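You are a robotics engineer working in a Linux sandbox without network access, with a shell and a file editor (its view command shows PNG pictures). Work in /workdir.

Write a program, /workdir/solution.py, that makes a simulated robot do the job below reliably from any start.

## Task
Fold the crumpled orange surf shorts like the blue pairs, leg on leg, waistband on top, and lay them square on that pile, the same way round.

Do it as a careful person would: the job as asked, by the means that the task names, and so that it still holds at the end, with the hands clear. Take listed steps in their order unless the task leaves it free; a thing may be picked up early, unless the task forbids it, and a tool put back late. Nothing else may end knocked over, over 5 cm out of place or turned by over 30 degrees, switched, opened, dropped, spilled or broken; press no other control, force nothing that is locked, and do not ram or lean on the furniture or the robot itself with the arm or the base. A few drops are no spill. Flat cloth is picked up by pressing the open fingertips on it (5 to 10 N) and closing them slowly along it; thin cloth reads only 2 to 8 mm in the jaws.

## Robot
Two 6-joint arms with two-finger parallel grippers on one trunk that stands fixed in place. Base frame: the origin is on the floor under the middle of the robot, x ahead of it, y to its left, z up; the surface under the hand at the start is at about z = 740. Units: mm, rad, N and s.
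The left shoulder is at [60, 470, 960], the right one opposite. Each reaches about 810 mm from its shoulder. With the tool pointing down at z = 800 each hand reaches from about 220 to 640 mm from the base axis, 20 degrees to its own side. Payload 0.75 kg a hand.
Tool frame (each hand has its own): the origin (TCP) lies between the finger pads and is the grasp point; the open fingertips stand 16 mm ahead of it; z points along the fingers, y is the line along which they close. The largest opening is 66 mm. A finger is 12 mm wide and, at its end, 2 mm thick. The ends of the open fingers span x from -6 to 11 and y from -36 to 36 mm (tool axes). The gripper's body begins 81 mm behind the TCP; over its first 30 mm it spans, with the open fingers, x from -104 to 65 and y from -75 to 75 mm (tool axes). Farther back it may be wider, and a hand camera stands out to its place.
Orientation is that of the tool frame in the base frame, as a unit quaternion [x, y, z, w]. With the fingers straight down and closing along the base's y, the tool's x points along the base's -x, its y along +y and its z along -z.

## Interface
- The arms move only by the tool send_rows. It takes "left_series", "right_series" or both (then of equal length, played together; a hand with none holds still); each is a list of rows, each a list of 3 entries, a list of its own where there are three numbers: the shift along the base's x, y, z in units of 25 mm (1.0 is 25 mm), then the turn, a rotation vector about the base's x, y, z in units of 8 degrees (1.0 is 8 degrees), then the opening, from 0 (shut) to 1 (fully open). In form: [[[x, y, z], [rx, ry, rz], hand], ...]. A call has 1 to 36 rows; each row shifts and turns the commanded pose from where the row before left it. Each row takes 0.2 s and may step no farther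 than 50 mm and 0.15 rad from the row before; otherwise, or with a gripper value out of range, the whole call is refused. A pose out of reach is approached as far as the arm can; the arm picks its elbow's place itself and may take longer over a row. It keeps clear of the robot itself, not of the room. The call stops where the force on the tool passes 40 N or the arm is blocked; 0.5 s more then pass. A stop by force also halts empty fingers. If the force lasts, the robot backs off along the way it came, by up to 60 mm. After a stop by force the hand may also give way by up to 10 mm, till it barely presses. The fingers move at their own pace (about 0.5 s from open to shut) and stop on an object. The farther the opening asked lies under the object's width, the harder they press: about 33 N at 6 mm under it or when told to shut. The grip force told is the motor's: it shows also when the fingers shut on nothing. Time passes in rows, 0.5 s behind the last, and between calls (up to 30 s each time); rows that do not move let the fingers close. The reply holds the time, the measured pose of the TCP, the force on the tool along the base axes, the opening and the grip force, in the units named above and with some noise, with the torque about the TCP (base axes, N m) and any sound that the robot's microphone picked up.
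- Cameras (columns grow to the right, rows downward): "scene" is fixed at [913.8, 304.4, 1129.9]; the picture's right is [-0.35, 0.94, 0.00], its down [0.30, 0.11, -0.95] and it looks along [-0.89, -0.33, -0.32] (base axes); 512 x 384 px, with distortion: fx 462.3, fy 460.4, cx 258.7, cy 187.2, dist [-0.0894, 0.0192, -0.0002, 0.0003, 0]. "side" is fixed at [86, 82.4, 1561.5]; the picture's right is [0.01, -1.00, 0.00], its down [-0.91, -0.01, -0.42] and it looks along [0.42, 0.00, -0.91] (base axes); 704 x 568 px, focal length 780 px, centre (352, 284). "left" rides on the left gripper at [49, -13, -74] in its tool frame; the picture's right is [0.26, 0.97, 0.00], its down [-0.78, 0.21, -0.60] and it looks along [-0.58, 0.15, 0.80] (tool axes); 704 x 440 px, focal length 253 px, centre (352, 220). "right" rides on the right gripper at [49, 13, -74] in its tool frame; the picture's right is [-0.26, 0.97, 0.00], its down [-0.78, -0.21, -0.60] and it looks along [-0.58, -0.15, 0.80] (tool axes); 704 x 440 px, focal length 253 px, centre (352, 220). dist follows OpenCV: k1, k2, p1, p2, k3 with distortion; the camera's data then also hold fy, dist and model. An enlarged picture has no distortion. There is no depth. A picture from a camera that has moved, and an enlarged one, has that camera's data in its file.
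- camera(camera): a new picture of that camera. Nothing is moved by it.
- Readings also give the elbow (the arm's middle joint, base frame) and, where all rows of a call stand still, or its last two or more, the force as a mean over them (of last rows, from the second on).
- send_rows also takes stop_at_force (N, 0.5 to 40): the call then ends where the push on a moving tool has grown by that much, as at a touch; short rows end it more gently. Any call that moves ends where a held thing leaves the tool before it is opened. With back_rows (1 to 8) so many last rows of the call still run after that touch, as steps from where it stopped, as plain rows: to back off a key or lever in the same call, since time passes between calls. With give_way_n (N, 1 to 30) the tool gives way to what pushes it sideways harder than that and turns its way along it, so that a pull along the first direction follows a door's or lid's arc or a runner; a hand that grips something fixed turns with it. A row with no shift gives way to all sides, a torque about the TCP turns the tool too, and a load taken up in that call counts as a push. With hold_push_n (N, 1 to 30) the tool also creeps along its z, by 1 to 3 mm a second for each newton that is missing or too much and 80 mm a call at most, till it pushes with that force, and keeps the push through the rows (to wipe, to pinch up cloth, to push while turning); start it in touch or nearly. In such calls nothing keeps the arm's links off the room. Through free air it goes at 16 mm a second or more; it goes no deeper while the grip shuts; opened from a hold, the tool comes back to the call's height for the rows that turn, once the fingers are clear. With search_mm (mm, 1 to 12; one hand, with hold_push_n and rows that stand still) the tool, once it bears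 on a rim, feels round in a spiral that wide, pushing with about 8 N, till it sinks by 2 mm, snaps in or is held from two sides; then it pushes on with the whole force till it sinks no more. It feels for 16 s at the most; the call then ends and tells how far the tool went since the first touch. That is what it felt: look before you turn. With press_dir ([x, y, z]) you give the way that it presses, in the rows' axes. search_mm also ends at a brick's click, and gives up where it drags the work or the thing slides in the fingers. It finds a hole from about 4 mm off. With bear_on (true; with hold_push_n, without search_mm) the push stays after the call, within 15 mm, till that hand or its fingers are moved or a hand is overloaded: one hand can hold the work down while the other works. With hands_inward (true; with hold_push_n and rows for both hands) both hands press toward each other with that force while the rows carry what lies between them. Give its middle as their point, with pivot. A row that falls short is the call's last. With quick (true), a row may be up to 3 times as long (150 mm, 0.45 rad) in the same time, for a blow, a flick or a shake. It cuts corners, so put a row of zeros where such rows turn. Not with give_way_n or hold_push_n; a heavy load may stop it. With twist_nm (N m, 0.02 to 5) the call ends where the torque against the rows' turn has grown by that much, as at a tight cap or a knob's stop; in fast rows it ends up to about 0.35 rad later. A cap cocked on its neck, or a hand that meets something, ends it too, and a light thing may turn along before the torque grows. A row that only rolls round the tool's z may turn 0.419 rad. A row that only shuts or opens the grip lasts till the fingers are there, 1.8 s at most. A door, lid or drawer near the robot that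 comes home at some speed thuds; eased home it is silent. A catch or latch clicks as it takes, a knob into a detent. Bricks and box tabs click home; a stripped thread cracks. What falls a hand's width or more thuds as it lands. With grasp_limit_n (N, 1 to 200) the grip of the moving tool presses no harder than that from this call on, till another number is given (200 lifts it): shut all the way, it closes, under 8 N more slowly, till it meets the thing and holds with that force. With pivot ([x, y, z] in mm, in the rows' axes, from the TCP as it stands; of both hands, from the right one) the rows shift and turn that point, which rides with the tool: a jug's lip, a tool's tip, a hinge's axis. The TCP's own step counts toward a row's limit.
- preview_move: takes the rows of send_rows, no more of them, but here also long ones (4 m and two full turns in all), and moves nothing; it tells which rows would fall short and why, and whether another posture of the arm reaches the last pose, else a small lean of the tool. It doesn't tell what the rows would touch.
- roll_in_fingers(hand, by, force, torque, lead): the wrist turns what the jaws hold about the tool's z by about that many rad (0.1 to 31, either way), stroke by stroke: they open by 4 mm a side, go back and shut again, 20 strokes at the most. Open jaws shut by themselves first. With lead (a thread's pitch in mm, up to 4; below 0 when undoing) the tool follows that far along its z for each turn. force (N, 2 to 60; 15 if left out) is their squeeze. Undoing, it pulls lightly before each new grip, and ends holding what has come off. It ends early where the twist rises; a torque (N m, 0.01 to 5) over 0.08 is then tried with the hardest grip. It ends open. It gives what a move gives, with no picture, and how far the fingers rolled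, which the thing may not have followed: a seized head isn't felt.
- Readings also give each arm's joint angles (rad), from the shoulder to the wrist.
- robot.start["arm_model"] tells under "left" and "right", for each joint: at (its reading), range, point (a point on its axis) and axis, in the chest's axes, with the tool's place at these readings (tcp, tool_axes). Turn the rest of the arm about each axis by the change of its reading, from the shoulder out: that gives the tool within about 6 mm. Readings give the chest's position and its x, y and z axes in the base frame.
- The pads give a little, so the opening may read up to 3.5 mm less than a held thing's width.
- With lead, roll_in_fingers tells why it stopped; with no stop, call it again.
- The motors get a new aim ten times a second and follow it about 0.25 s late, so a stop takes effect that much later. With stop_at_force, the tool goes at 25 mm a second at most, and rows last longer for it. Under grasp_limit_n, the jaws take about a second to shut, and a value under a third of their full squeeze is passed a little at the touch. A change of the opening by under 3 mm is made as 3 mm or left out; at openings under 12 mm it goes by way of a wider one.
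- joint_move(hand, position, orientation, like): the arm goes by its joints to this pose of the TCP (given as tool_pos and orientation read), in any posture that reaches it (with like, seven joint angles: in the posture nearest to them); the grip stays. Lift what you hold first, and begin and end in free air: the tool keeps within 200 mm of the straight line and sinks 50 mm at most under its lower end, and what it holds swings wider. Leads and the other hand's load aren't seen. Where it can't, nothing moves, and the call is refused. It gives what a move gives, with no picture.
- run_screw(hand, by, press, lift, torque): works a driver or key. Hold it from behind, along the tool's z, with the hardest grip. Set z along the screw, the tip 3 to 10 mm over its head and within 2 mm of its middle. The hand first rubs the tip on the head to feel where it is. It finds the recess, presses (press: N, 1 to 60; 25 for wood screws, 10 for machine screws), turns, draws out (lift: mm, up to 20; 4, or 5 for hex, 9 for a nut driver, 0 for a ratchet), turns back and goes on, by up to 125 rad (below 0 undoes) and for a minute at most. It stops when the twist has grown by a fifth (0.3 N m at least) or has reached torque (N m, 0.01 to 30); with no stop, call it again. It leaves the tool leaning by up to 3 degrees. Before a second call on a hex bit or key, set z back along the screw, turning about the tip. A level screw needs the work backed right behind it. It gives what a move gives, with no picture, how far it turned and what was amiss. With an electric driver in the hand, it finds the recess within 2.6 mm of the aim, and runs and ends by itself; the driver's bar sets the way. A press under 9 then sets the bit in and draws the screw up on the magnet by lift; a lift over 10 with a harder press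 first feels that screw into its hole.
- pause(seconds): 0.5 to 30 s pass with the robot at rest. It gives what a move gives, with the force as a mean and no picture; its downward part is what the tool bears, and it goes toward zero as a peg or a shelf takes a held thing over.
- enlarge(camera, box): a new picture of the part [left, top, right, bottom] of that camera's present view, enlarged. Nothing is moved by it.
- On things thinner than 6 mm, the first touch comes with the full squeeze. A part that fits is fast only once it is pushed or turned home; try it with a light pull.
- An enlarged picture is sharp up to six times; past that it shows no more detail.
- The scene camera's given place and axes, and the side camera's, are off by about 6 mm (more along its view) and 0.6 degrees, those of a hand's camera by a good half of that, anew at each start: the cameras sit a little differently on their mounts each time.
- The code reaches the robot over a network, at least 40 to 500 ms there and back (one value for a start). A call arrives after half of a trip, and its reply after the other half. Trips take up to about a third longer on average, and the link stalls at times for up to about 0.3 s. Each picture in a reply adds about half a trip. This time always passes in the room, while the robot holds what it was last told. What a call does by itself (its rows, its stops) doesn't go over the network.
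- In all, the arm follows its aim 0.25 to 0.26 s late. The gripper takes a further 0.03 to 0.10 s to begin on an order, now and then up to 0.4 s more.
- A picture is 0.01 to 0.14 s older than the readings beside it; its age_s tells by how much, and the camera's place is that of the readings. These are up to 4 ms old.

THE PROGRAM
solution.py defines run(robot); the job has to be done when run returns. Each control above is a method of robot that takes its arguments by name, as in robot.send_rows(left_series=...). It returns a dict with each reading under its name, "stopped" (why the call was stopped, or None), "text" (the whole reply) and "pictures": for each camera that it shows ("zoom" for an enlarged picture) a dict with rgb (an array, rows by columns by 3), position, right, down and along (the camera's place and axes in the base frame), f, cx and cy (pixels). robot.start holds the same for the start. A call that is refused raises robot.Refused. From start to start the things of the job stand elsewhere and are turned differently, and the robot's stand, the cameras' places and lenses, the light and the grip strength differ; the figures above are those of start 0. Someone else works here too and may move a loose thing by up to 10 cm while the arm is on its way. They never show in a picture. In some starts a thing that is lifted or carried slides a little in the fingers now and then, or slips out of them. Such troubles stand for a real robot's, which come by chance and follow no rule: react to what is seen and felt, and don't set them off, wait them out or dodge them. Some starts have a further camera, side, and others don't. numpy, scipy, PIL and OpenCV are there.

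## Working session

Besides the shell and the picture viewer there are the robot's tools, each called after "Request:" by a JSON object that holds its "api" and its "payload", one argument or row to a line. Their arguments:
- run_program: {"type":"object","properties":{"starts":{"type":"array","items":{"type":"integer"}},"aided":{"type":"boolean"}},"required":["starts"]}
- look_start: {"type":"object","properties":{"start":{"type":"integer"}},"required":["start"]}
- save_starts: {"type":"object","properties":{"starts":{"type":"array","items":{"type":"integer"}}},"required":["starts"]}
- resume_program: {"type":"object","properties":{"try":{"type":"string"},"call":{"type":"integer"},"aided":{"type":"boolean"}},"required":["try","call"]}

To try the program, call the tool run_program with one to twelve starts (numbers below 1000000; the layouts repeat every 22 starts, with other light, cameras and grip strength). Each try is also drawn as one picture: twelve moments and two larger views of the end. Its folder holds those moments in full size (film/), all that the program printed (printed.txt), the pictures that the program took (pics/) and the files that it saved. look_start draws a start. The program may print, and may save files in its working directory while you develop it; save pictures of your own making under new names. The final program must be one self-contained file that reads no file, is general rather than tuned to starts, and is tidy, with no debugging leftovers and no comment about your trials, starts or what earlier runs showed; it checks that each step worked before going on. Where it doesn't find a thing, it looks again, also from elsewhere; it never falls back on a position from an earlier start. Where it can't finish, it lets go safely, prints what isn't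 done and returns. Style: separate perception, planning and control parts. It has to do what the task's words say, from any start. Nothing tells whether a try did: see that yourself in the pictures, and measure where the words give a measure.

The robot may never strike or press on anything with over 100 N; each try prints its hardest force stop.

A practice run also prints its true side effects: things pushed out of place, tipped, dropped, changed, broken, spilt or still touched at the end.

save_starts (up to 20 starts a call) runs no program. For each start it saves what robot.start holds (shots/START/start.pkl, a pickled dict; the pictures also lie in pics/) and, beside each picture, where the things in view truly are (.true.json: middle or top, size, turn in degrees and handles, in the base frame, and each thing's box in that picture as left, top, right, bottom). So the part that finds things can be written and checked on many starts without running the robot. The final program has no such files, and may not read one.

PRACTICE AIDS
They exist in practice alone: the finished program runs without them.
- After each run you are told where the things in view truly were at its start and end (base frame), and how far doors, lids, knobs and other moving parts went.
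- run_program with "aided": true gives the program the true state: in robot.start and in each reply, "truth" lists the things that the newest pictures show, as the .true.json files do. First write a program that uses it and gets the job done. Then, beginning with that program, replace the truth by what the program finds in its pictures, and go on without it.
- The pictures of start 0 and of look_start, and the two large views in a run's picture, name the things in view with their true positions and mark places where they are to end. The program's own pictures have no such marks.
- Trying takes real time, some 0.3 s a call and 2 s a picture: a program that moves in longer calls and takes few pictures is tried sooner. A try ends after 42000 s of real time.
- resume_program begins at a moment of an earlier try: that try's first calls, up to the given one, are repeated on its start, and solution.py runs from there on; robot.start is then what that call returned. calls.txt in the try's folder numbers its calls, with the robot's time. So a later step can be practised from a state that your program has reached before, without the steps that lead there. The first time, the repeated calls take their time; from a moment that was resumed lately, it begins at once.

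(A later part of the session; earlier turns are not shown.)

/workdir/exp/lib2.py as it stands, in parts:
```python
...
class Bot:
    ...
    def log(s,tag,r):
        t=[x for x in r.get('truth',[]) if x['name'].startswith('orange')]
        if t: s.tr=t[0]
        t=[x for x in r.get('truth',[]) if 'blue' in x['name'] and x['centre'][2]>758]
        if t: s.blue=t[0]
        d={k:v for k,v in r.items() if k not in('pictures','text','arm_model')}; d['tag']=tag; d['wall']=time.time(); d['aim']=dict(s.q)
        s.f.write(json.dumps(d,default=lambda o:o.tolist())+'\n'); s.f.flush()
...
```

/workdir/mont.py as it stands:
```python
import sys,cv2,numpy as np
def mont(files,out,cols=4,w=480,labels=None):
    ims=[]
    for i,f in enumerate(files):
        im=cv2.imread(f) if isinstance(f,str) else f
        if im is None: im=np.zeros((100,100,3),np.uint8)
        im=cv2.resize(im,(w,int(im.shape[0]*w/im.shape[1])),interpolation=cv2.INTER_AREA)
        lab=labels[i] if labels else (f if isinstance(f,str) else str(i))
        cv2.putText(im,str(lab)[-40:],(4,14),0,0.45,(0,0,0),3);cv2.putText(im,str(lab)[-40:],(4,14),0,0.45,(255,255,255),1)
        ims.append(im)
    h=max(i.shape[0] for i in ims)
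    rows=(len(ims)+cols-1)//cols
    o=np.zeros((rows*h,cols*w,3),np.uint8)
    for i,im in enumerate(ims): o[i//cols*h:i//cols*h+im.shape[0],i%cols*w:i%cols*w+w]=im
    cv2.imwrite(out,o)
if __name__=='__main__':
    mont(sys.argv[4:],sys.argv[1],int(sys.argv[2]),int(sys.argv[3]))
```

View /workdir/tmp/a1.png

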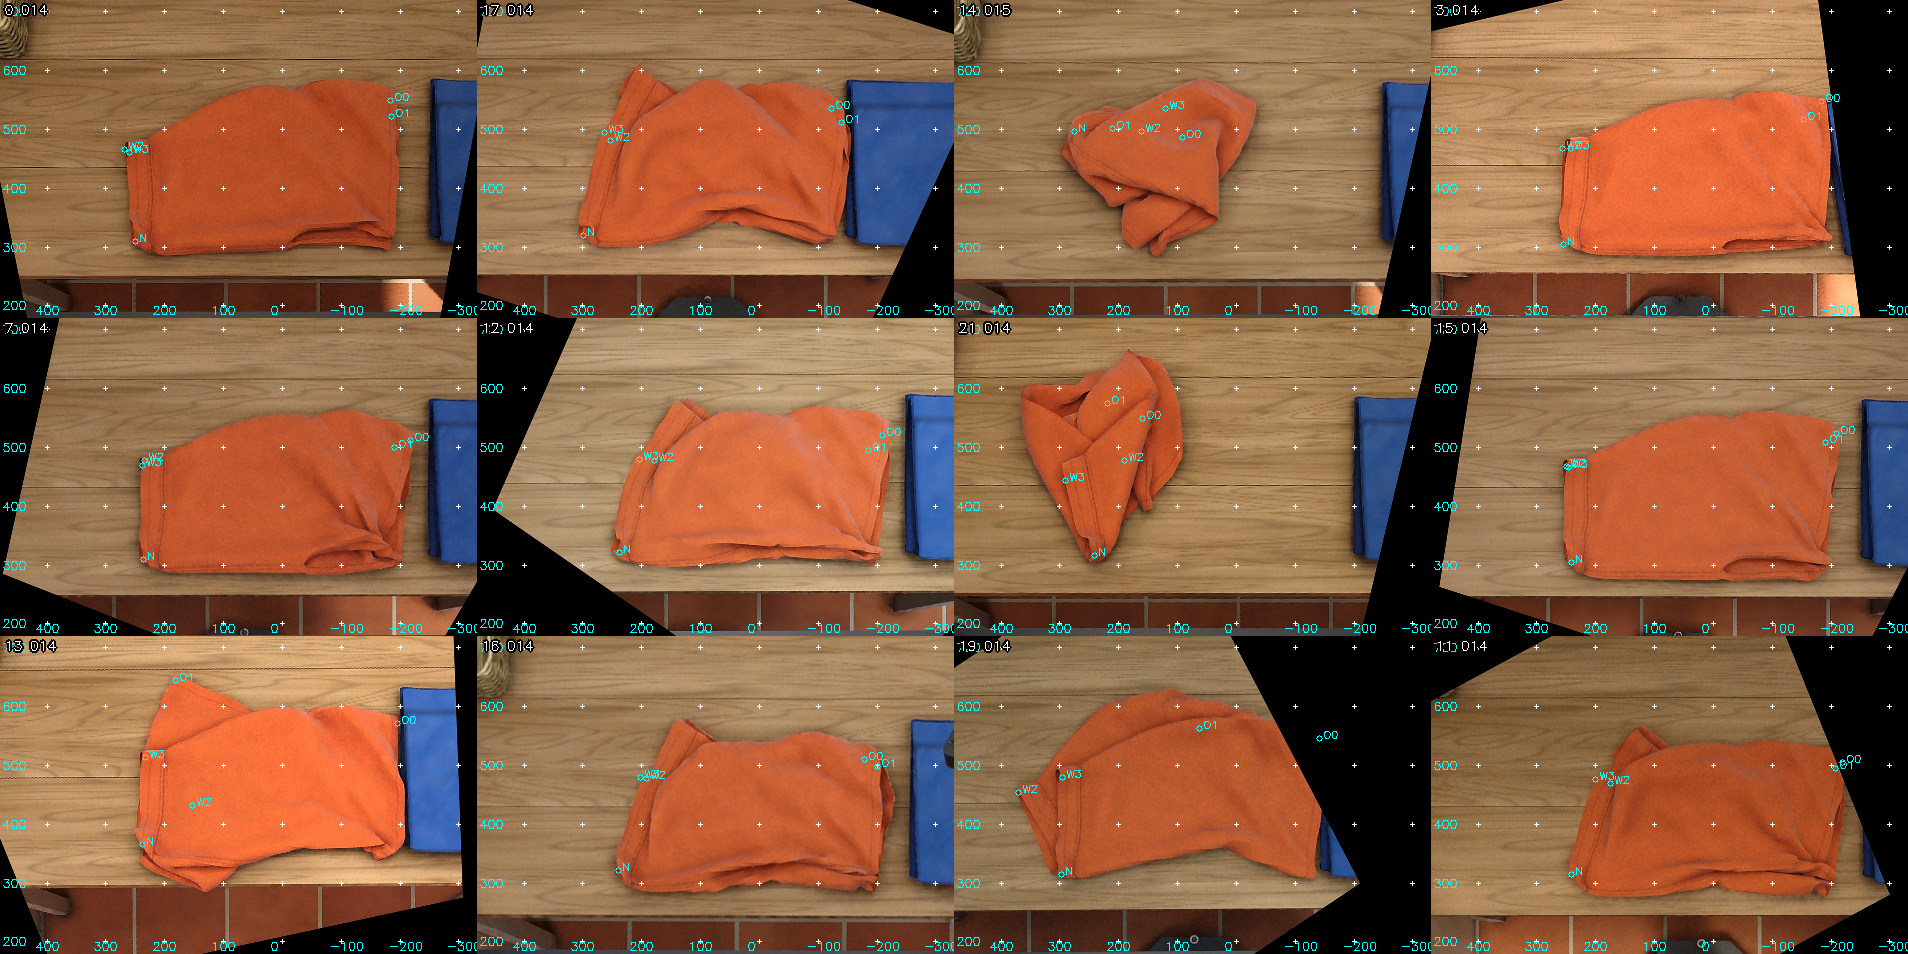

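View /workdir/tmp/a2.png

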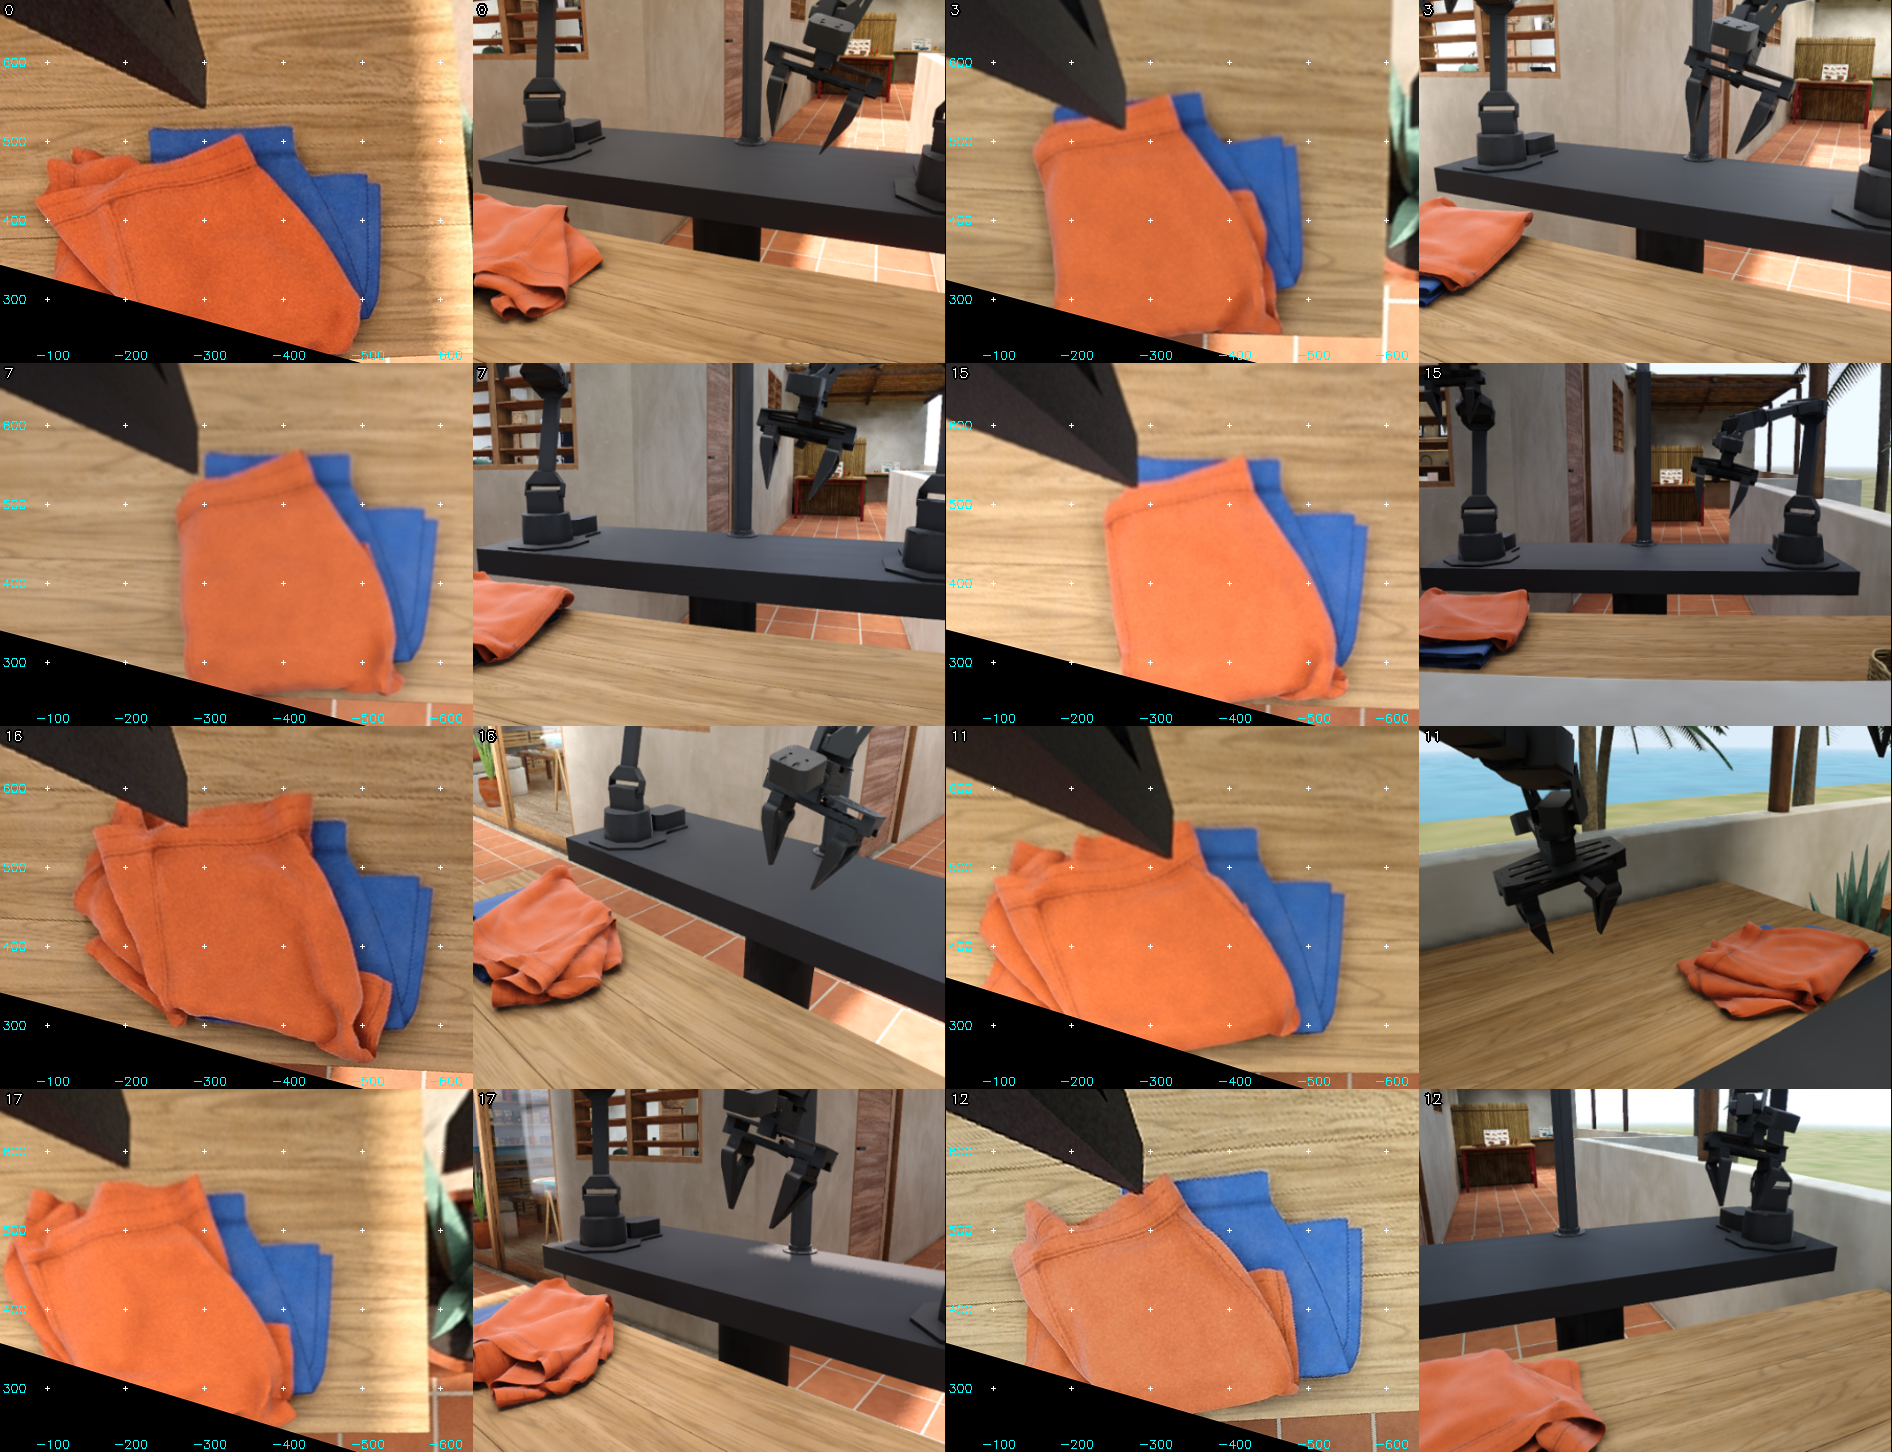

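```bash
cd /workdir && python - <<'E'
from tools import *
ims=[];labs=[]
for s in (0,3,7,15):
    R=f'runs/011_start{s}'
    F=sorted(glob.glob(R+'/pics/*.png'))
    for f in F[-5:-3]+F[-1:]:
        im=cv2.imread(f); ims.append(cv2.resize(im,(620,440),interpolation=cv2.INTER_CUBIC)); labs.append(f'{s} '+f.split('/')[-1])
mont(ims,'tmp/a1.png',3,620,labs)
E
```

```text
(no output)
```

View /workdir/tmp/a1.png

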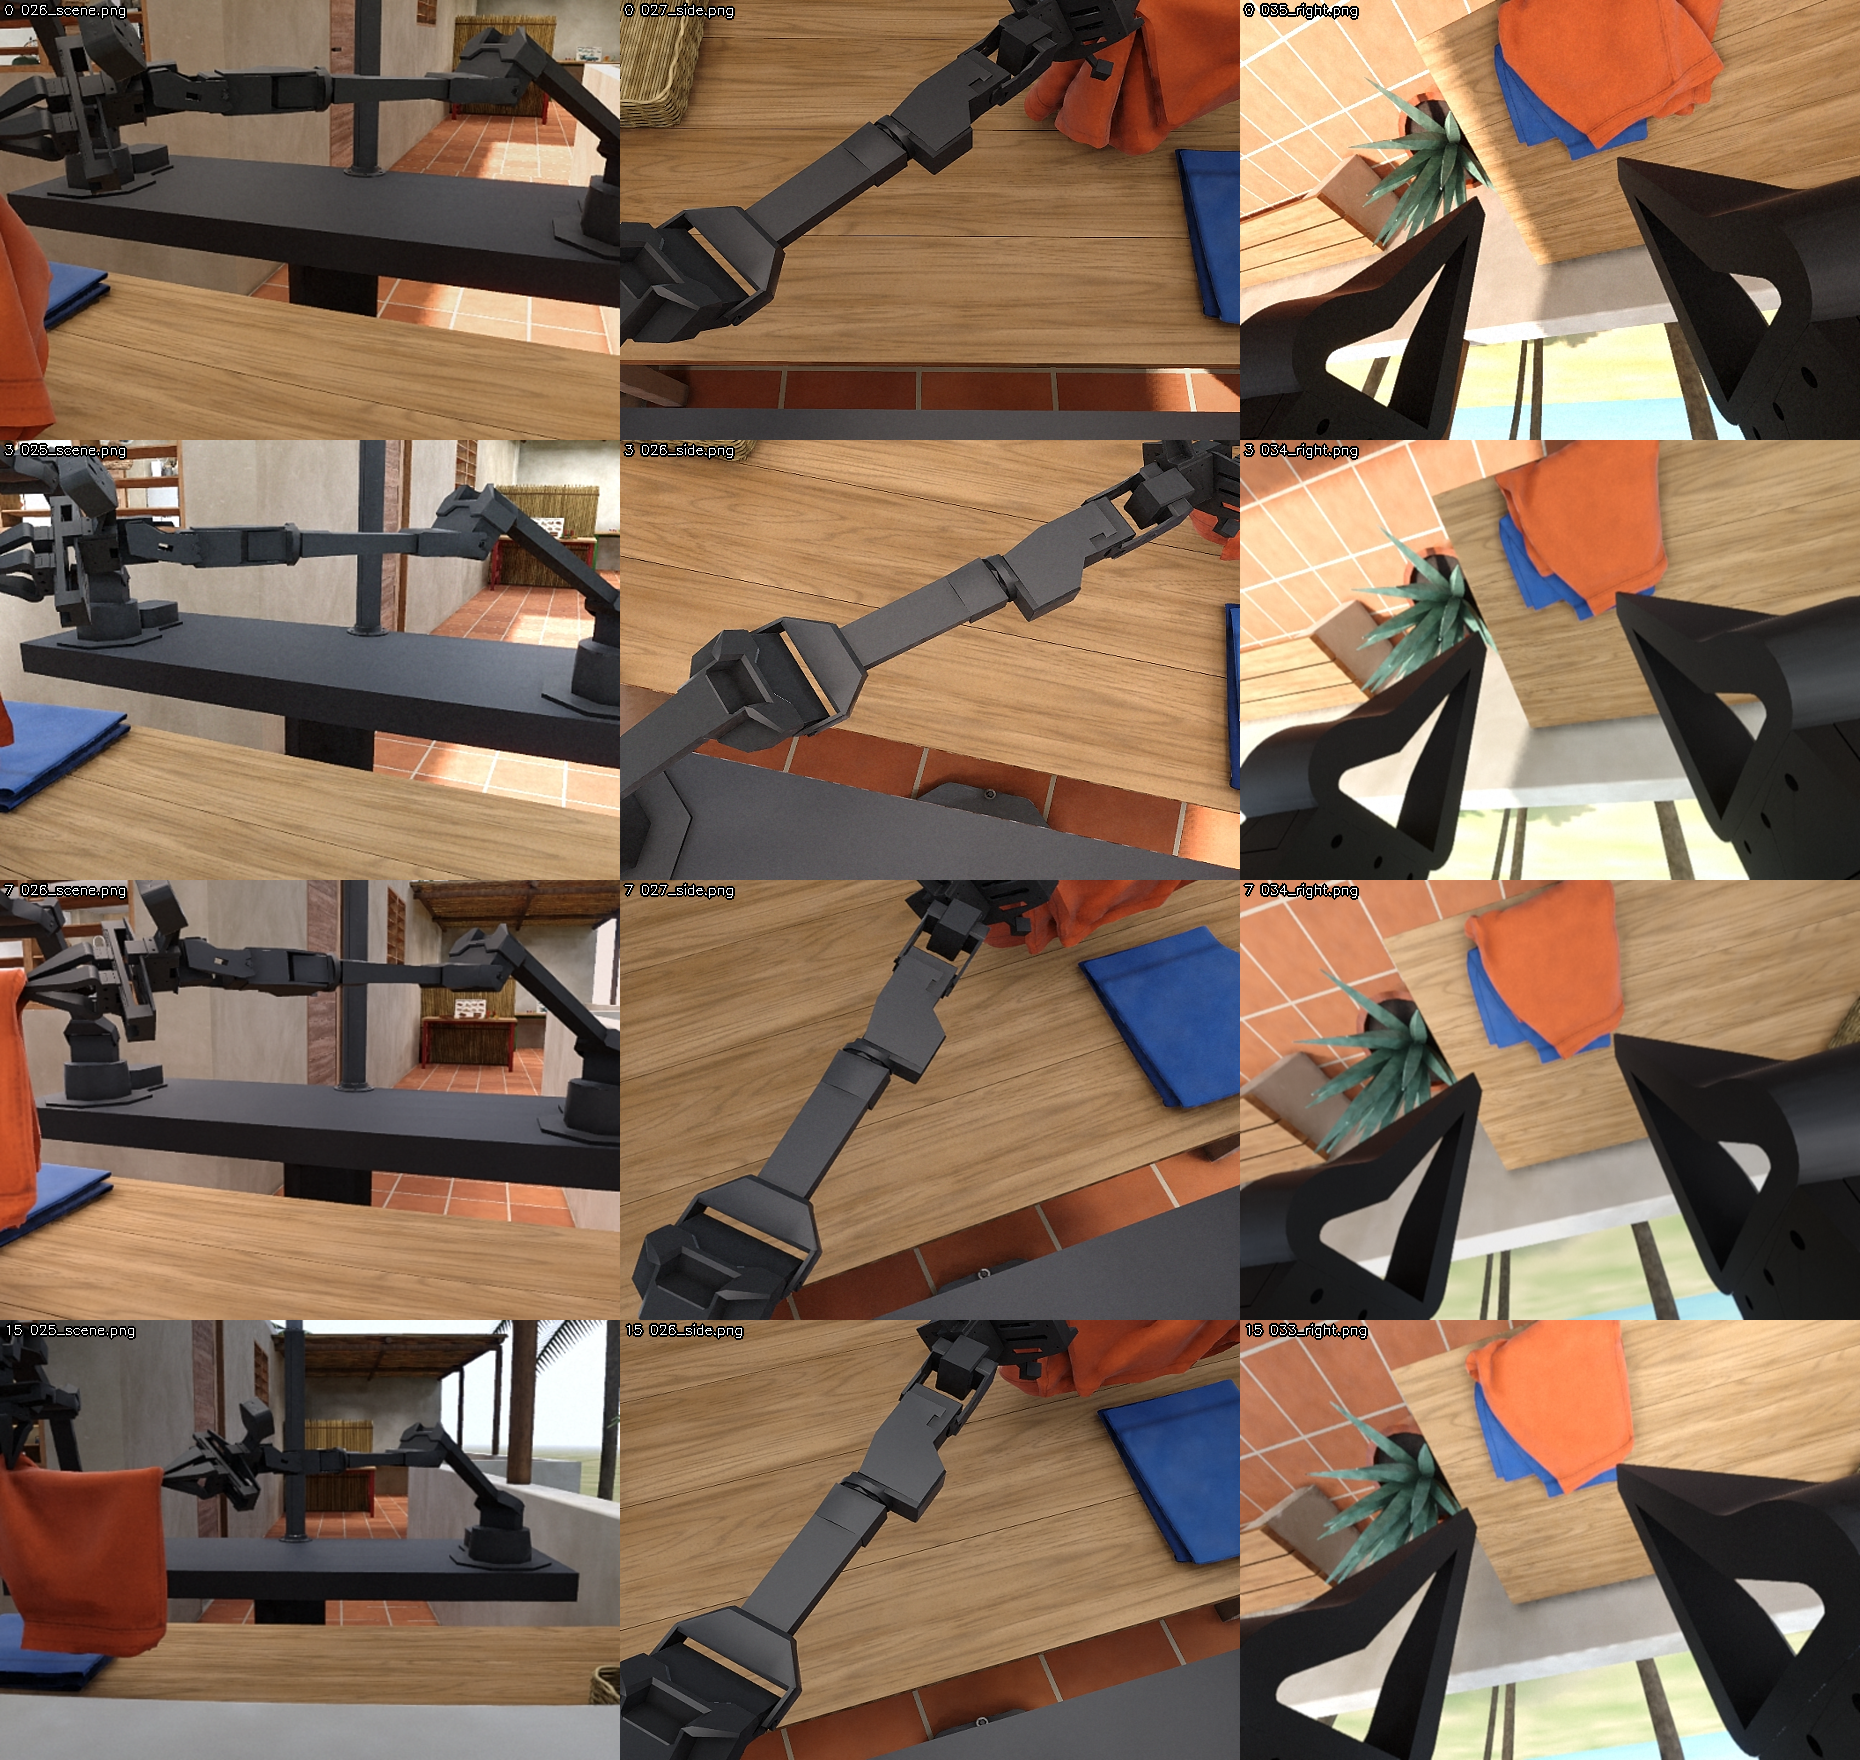

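View /workdir/runs/011_start7/film.png

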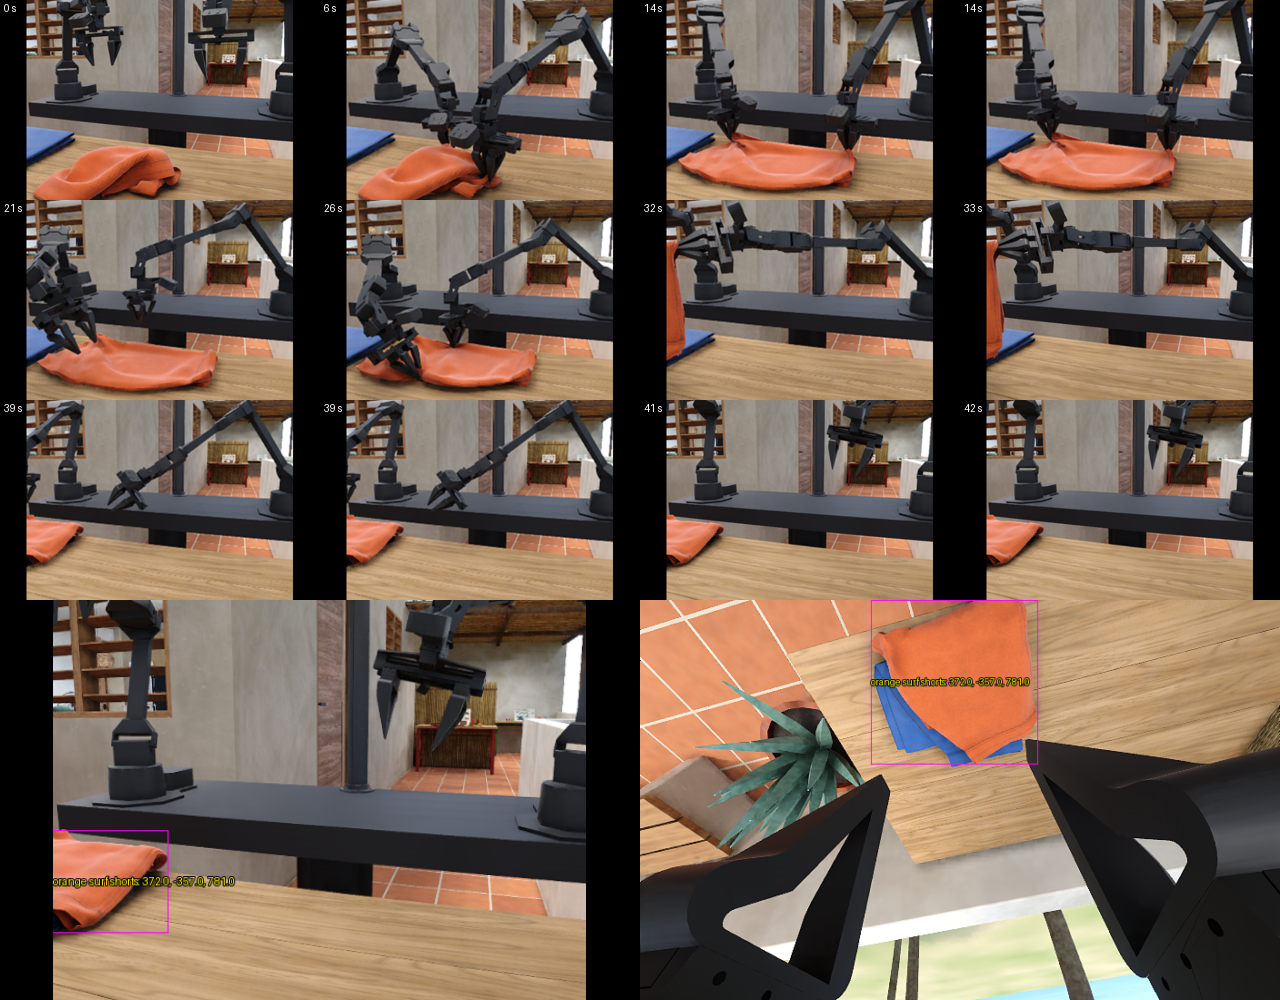

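```bash
cd /workdir && cat > lg.py <<'E'
"""lg.py RUN start [from]: readings and true corners, call by call"""
import sys,json,numpy as np
from scipy.spatial.transform import Rotation as Rot
np.set_printoptions(suppress=True,precision=0,linewidth=250)
def tip(d,h): return np.array(d[h+'_tool_pos'])+16*Rot.from_quat(d[h+'_orientation']).as_matrix()[:,2]
I=lambda v:' '.join('%.0f'%x for x in v)
last=None
for i,l in enumerate(open(f'runs/{sys.argv[1]}_start{sys.argv[2]}/log.jsonl')):
    d=json.loads(l)
    if i<int((sys.argv+[0])[3]) or i>int((sys.argv+[999,999])[4] if len(sys.argv)>4 else 999): continue
    s=f"{i} {d['tag']} {d.get('time','')}"
    if 'left_tool_pos' in d:
        for h in('left','right'): s+=f" | {h[0]} {I(tip(d,h))} aim {I(d['aim'][h][:6])} o{d[h+'_opening']} F {I(d[h+'_force'])}"
    t=[x for x in d.get('truth',[]) if x['name'].startswith('orange')]
    if t and t!=last and d['tag'].startswith('cam'): last=t; t=t[0]; s+=' || '+', '.join(n+' '+I(p) for n,p in zip(['O0','O1','W2','W3','N'],t['own_corners']+[t['neck']]))+' top %.0f'%t['top_z']+' box '+', '.join(I(p) for p in t['corners'])
    elif d['tag'].startswith('cam'): continue
    print(s)
E
python lg.py 011 7 13; python lg.py 011 15 16; python lg.py 011 3 17;python lg.py 011 0 16; python lg.py 011 14 0 8; python lg.py 011 21 0 8
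```

```text
13 go 20.6 | l 301 10 826 aim 298 8 820 90 0 0 o45.9 F 1 -2 2 | r 531 -32 826 aim 532 -30 824 92 24 27 o66.0 F 0 1 1
14 cam left  || O0 512 -217 749, O1 500 -190 741, W2 477 235 744, W3 470 238 776, N 309 236 760 top 787 box 306 237 751, 302 -199 758, 518 -222 759, 477 235 744
16 hover 22.3 | l 298 -9 768 aim 298 -17 768 90 0 0 o45.9 F -3 8 1 | r 528 -26 762 aim 532 -20 767 92 24 27 o66.0 F -7 -6 3
19 shut 26.2 | l 309 -15 745 aim 298 -17 736 90 0 0 o8.2 F 2 -1 9 | r 509 -17 741 aim 508 -19 736 92 24 27 o6.9 F 5 4 6
20 carry 32.4 | l 605 -114 1057 aim 609 -107 1075 0 86 0 o3.3 F -7 10 -2 | r 607 -326 1072 aim 609 -333 1075 2 17 0 o4.4 F -10 -0 -6
21 cam scene  || O0 534 -381 957, O1 581 -371 919, W2 629 -274 812, W3 692 -257 834, N 635 -102 842 top 1103 box 575 -120 1050, 540 -394 954, 655 -325 994, 661 -109 841
22 cam side  || O0 532 -379 957, O1 579 -370 919, W2 619 -274 813, W3 683 -258 831, N 623 -103 841 top 1103 box 537 -392 954, 652 -325 994, 649 -110 839, 575 -120 1050
23 lay 36.7 | l 296 -257 795 aim 303 -256 798 0 53 0 o3.3 F -2 2 2 | r 304 -474 805 aim 303 -482 798 2 10 0 o4.6 F 4 6 -1
24 rel 38.9 | l 284 -124 860 aim 283 -126 878 0 53 0 o23.1 F 1 -7 -2 | r 296 -503 860 aim 303 -507 858 2 10 0 o33.2 F 0 1 -3
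25 look 40.8 | l 329 200 998 aim 330 200 1000 0 20 0 o66.0 F 3 -3 0 | r 300 -408 1201 aim 300 -410 1200 0 5 -1 o66.0 F -3 -1 -5
26 cam side  || O0 362 -453 774, O1 440 -468 777, W2 542 -375 774, W3 549 -382 808, N 509 -220 755 top 816 box 259 -252 766, 269 -520 780, 552 -382 799, 509 -220 755
16 hover 19.7 | l 287 2 766 aim 288 -7 768 90 0 0 o45.8 F -2 7 1 | r 528 -15 765 aim 532 -8 767 88 25 23 o66.0 F -8 -5 2
17 cam left  || O0 523 -210 755, O1 508 -190 748, W2 467 249 744, W3 466 247 780, N 305 242 767 top 787 box 303 244 759, 292 -190 756, 523 -210 755, 467 249 744
19 shut 23.2 | l 299 -7 746 aim 288 -7 736 90 0 0 o5.6 F 2 -1 9 | r 510 -6 745 aim 508 -5 736 88 25 23 o6.2 F 2 1 8
20 carry 29.4 | l 604 -116 1056 aim 609 -107 1075 -8 86 0 o3.6 F -10 8 -2 | r 575 -336 1074 aim 576 -341 1075 -10 10 0 o4.4 F -3 0 -1
21 cam scene  || O0 508 -384 956, O1 552 -377 916, W2 583 -284 814, W3 644 -295 830, N 626 -124 832 top 1110 box 515 -396 953, 602 -355 1008, 631 -114 851, 551 -140 892
22 cam side  || O0 509 -384 956, O1 554 -376 915, W2 584 -284 813, W3 644 -294 831, N 628 -124 832 top 1110 box 515 -396 953, 603 -355 1008, 632 -114 851, 551 -138 891
23 lay 33.5 | l 296 -258 798 aim 303 -256 798 0 53 0 o3.6 F 0 -4 2 | r 303 -484 808 aim 303 -492 798 -2 10 0 o4.4 F 1 10 2
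24 rel 35.7 | l 282 -124 861 aim 283 -126 878 0 53 0 o23.0 F 1 -6 -2 | r 296 -515 862 aim 303 -517 858 -2 10 0 o32.8 F 0 1 -3
25 look 37.4 | l 332 200 996 aim 330 200 1000 0 20 0 o66.0 F 2 -3 0 | r 301 -411 1206 aim 300 -410 1200 0 5 -1 o65.6 F -2 -1 -4
26 cam side  || O0 340 -463 776, O1 420 -436 773, W2 526 -372 776, W3 556 -398 785, N 508 -223 769 top 814 box 241 -290 755, 270 -530 793, 556 -398 785, 505 -218 761
17 cam left  || O0 547 -183 744, O1 517 -152 761, W2 467 256 747, W3 467 243 782, N 304 254 766 top 789 box 300 255 758, 303 -194 761, 544 -187 758, 467 256 747
19 shut 24.0 | l 316 5 744 aim 300 1 736 90 0 0 o7.3 F 4 2 7 | r 521 16 757 aim 530 2 736 88 28 26 o7.3 F -0 2 14
20 carry 30.4 | l 600 -122 1057 aim 616 -103 1075 -8 88 0 o3.9 F -8 7 -0 | r 581 -308 1073 aim 586 -323 1075 -10 12 0 o3.9 F -9 0 -7
21 cam scene  || O0 529 -382 955, O1 561 -370 922, W2 618 -246 791, W3 658 -255 828, N 638 -88 834 top 1100 box 516 -375 955, 573 -370 944, 659 -102 830, 616 -80 889
22 cam side  || O0 532 -382 955, O1 566 -368 921, W2 618 -246 791, W3 658 -255 828, N 641 -88 834 top 1100 box 561 -122 882, 519 -375 955, 576 -368 944, 648 -84 854
23 lay 34.2 | l 283 -233 804 aim 299 -225 798 0 40 0 o3.9 F -2 -2 2 | r 301 -432 809 aim 299 -447 798 -2 10 0 o4.2 F 1 16 1
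24 rel 36.1 | l 277 -237 806 aim 279 -95 878 0 40 0 o11.8 F 1 -7 0 | r 300 -448 802 aim 299 -472 858 -2 10 0 o3.9 F 1 3 2
25 rel+ 37.7 | l 298 -83 855 aim 279 -95 878 0 40 0 o23.2 F 1 -6 -2 | r 292 -472 851 aim 299 -472 858 -2 10 0 o33.0 F -0 2 -3
26 look 39.3 | l 353 209 991 aim 330 200 1000 0 20 0 o66.1 F 3 -3 0 | r 301 -373 1194 aim 300 -367 1200 0 4 -2 o65.5 F -2 -1 -4
27 cam side  || O0 344 -429 774, O1 421 -440 774, W2 538 -319 776, W3 538 -337 800, N 490 -166 759 top 808 box 242 -219 788, 254 -494 770, 541 -337 791, 489 -165 750
16 hover 22.2 | l 307 12 766 aim 308 3 768 90 0 0 o46.1 F -2 6 1 | r 548 -2 760 aim 550 5 767 79 33 23 o65.8 F -8 -6 3
17 cam left  || O0 549 -183 749, O1 522 -185 742, W2 466 268 746, W3 460 260 779, N 310 249 767 top 787 box 300 255 754, 292 -177 749, 559 -188 755, 466 268 746
19 shut 25.6 | l 322 6 742 aim 308 3 736 90 0 0 o7.7 F 4 -0 8 | r 541 22 754 aim 550 7 736 79 33 23 o8.2 F -6 -2 14
20 carry 31.8 | l 598 -122 1053 aim 609 -107 1075 0 86 0 o3.4 F -10 6 -3 | r 606 -324 1073 aim 609 -341 1075 -11 17 0 o5.4 F -10 0 -6
21 cam scene  || O0 514 -355 955, O1 630 -111 741, W2 671 -89 755, W3 658 -276 835, N 675 -111 838 top 1107 box 505 -346 956, 622 -337 1081, 670 -58 816, 628 -44 792
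22 cam side  || O0 523 -364 954, O1 631 -111 741, W2 657 -87 753, W3 659 -275 836, N 666 -109 836 top 1107 box 500 -105 884, 513 -355 954, 622 -337 1081, 659 -56 814
23 lay 36.1 | l 287 -264 805 aim 303 -256 798 0 53 0 o3.2 F 2 -11 1 | r 301 -476 806 aim 303 -490 798 -11 10 0 o6.9 F 5 15 -3
24 rel 38.8 | l 276 -270 811 aim 283 -126 878 0 53 0 o11.2 F 2 -6 -0 | r 304 -490 802 aim 303 -515 858 -11 10 0 o5.4 F 0 2 2
25 rel+ 40.8 | l 306 -113 849 aim 283 -126 878 0 53 0 o23.2 F 2 -4 -4 | r 296 -514 852 aim 303 -515 858 -11 10 0 o33.4 F 0 1 -3
26 look 43.4 | l 355 215 981 aim 330 200 1000 0 20 0 o65.9 F 0 -0 -2 | r 299 -413 1197 aim 300 -410 1200 0 5 -1 o65.9 F -3 -2 -5
27 cam side  || O0 352 -455 774, O1 535 -149 742, W2 537 -121 757, W3 537 -375 801, N 493 -205 775 top 809 box 355 -111 751, 262 -502 769, 540 -375 792, 537 -121 757
0 start 0.0 | l 468 341 991 aim 468 341 991 0 -1 -0 o66.1 F -1 0 1 | r 282 -61 1028 aim 282 -61 1028 0 -1 -0 o66.1 F 0 0 0
1 cam scene  || O0 486 90 741, O1 499 214 741, W2 494 156 753, W3 536 120 741, N 495 269 773 top 825 box 292 139 754, 528 -42 745, 589 43 742, 475 283 760
2 go 1.8 | l 508 248 838 aim 507 248 832 -30 0 0 o66.1 F -1 -0 2 | r 297 137 828 aim 298 138 826 23 25 -25 o66.1 F 0 1 2
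5 hover 3.4 | l 486 259 786 aim 486 260 780 -30 0 0 o66.1 F 1 -1 1 | r 302 136 766 aim 308 142 769 23 25 -25 o66.1 F -2 -10 2
6 cam left  || O0 486 90 741, O1 499 214 741, W2 493 157 753, W3 536 120 741, N 493 270 769 top 809 box 290 130 742, 529 -41 747, 591 46 744, 474 283 758
8 shut 6.0 | l 485 253 754 aim 486 260 748 -30 0 0 o15.1 F -1 -1 3 | r 307 137 747 aim 309 142 738 23 25 -25 o38.4 F -1 -4 1
0 start 0.0 | l 378 341 984 aim 378 341 984 -0 -1 0 o65.9 F 0 -0 -1 | r 345 -70 951 aim 345 -70 951 0 -1 -0 o65.9 F 0 0 -0
1 go 1.6 | l 556 191 835 aim 552 188 832 -36 0 0 o65.9 F 1 -0 2 | r 337 101 830 aim 339 103 827 11 18 -24 o65.9 F 1 1 1
2 cam left  || O0 515 34 741, O1 541 155 741, W2 529 99 753, W3 568 58 741, N 542 210 773 top 825 box 324 93 742, 543 -103 745, 613 -24 742, 511 230 768
4 hover 2.9 | l 529 206 769 aim 532 203 780 -36 0 0 o65.9 F 8 -5 -1 | r 337 102 769 aim 343 103 770 11 18 -24 o65.9 F -1 -2 1
5 cam left  || O0 515 34 741, O1 540 155 741, W2 528 101 754, W3 567 58 742, N 533 218 763 top 803 box 324 93 742, 549 -97 749, 617 -13 745, 513 231 752
6 cam right  || O0 515 34 741, O1 540 155 741, W2 528 101 754, W3 567 58 742, N 533 218 762 top 803 box 324 93 742, 549 -97 749, 617 -13 745, 513 231 752
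7 shut 5.5 | l 533 198 752 aim 532 203 748 -36 0 0 o7.2 F 4 -1 4 | r 343 99 750 aim 345 104 738 11 18 -24 o14.4 F 1 3 0
8 lay 12.5 | l 324 226 763 aim 317 225 756 -10 0 0 o4.3 F 4 -2 -1 | r 316 -171 763 aim 317 -173 756 85 0 0 o0.0 F 3 3 -2
```

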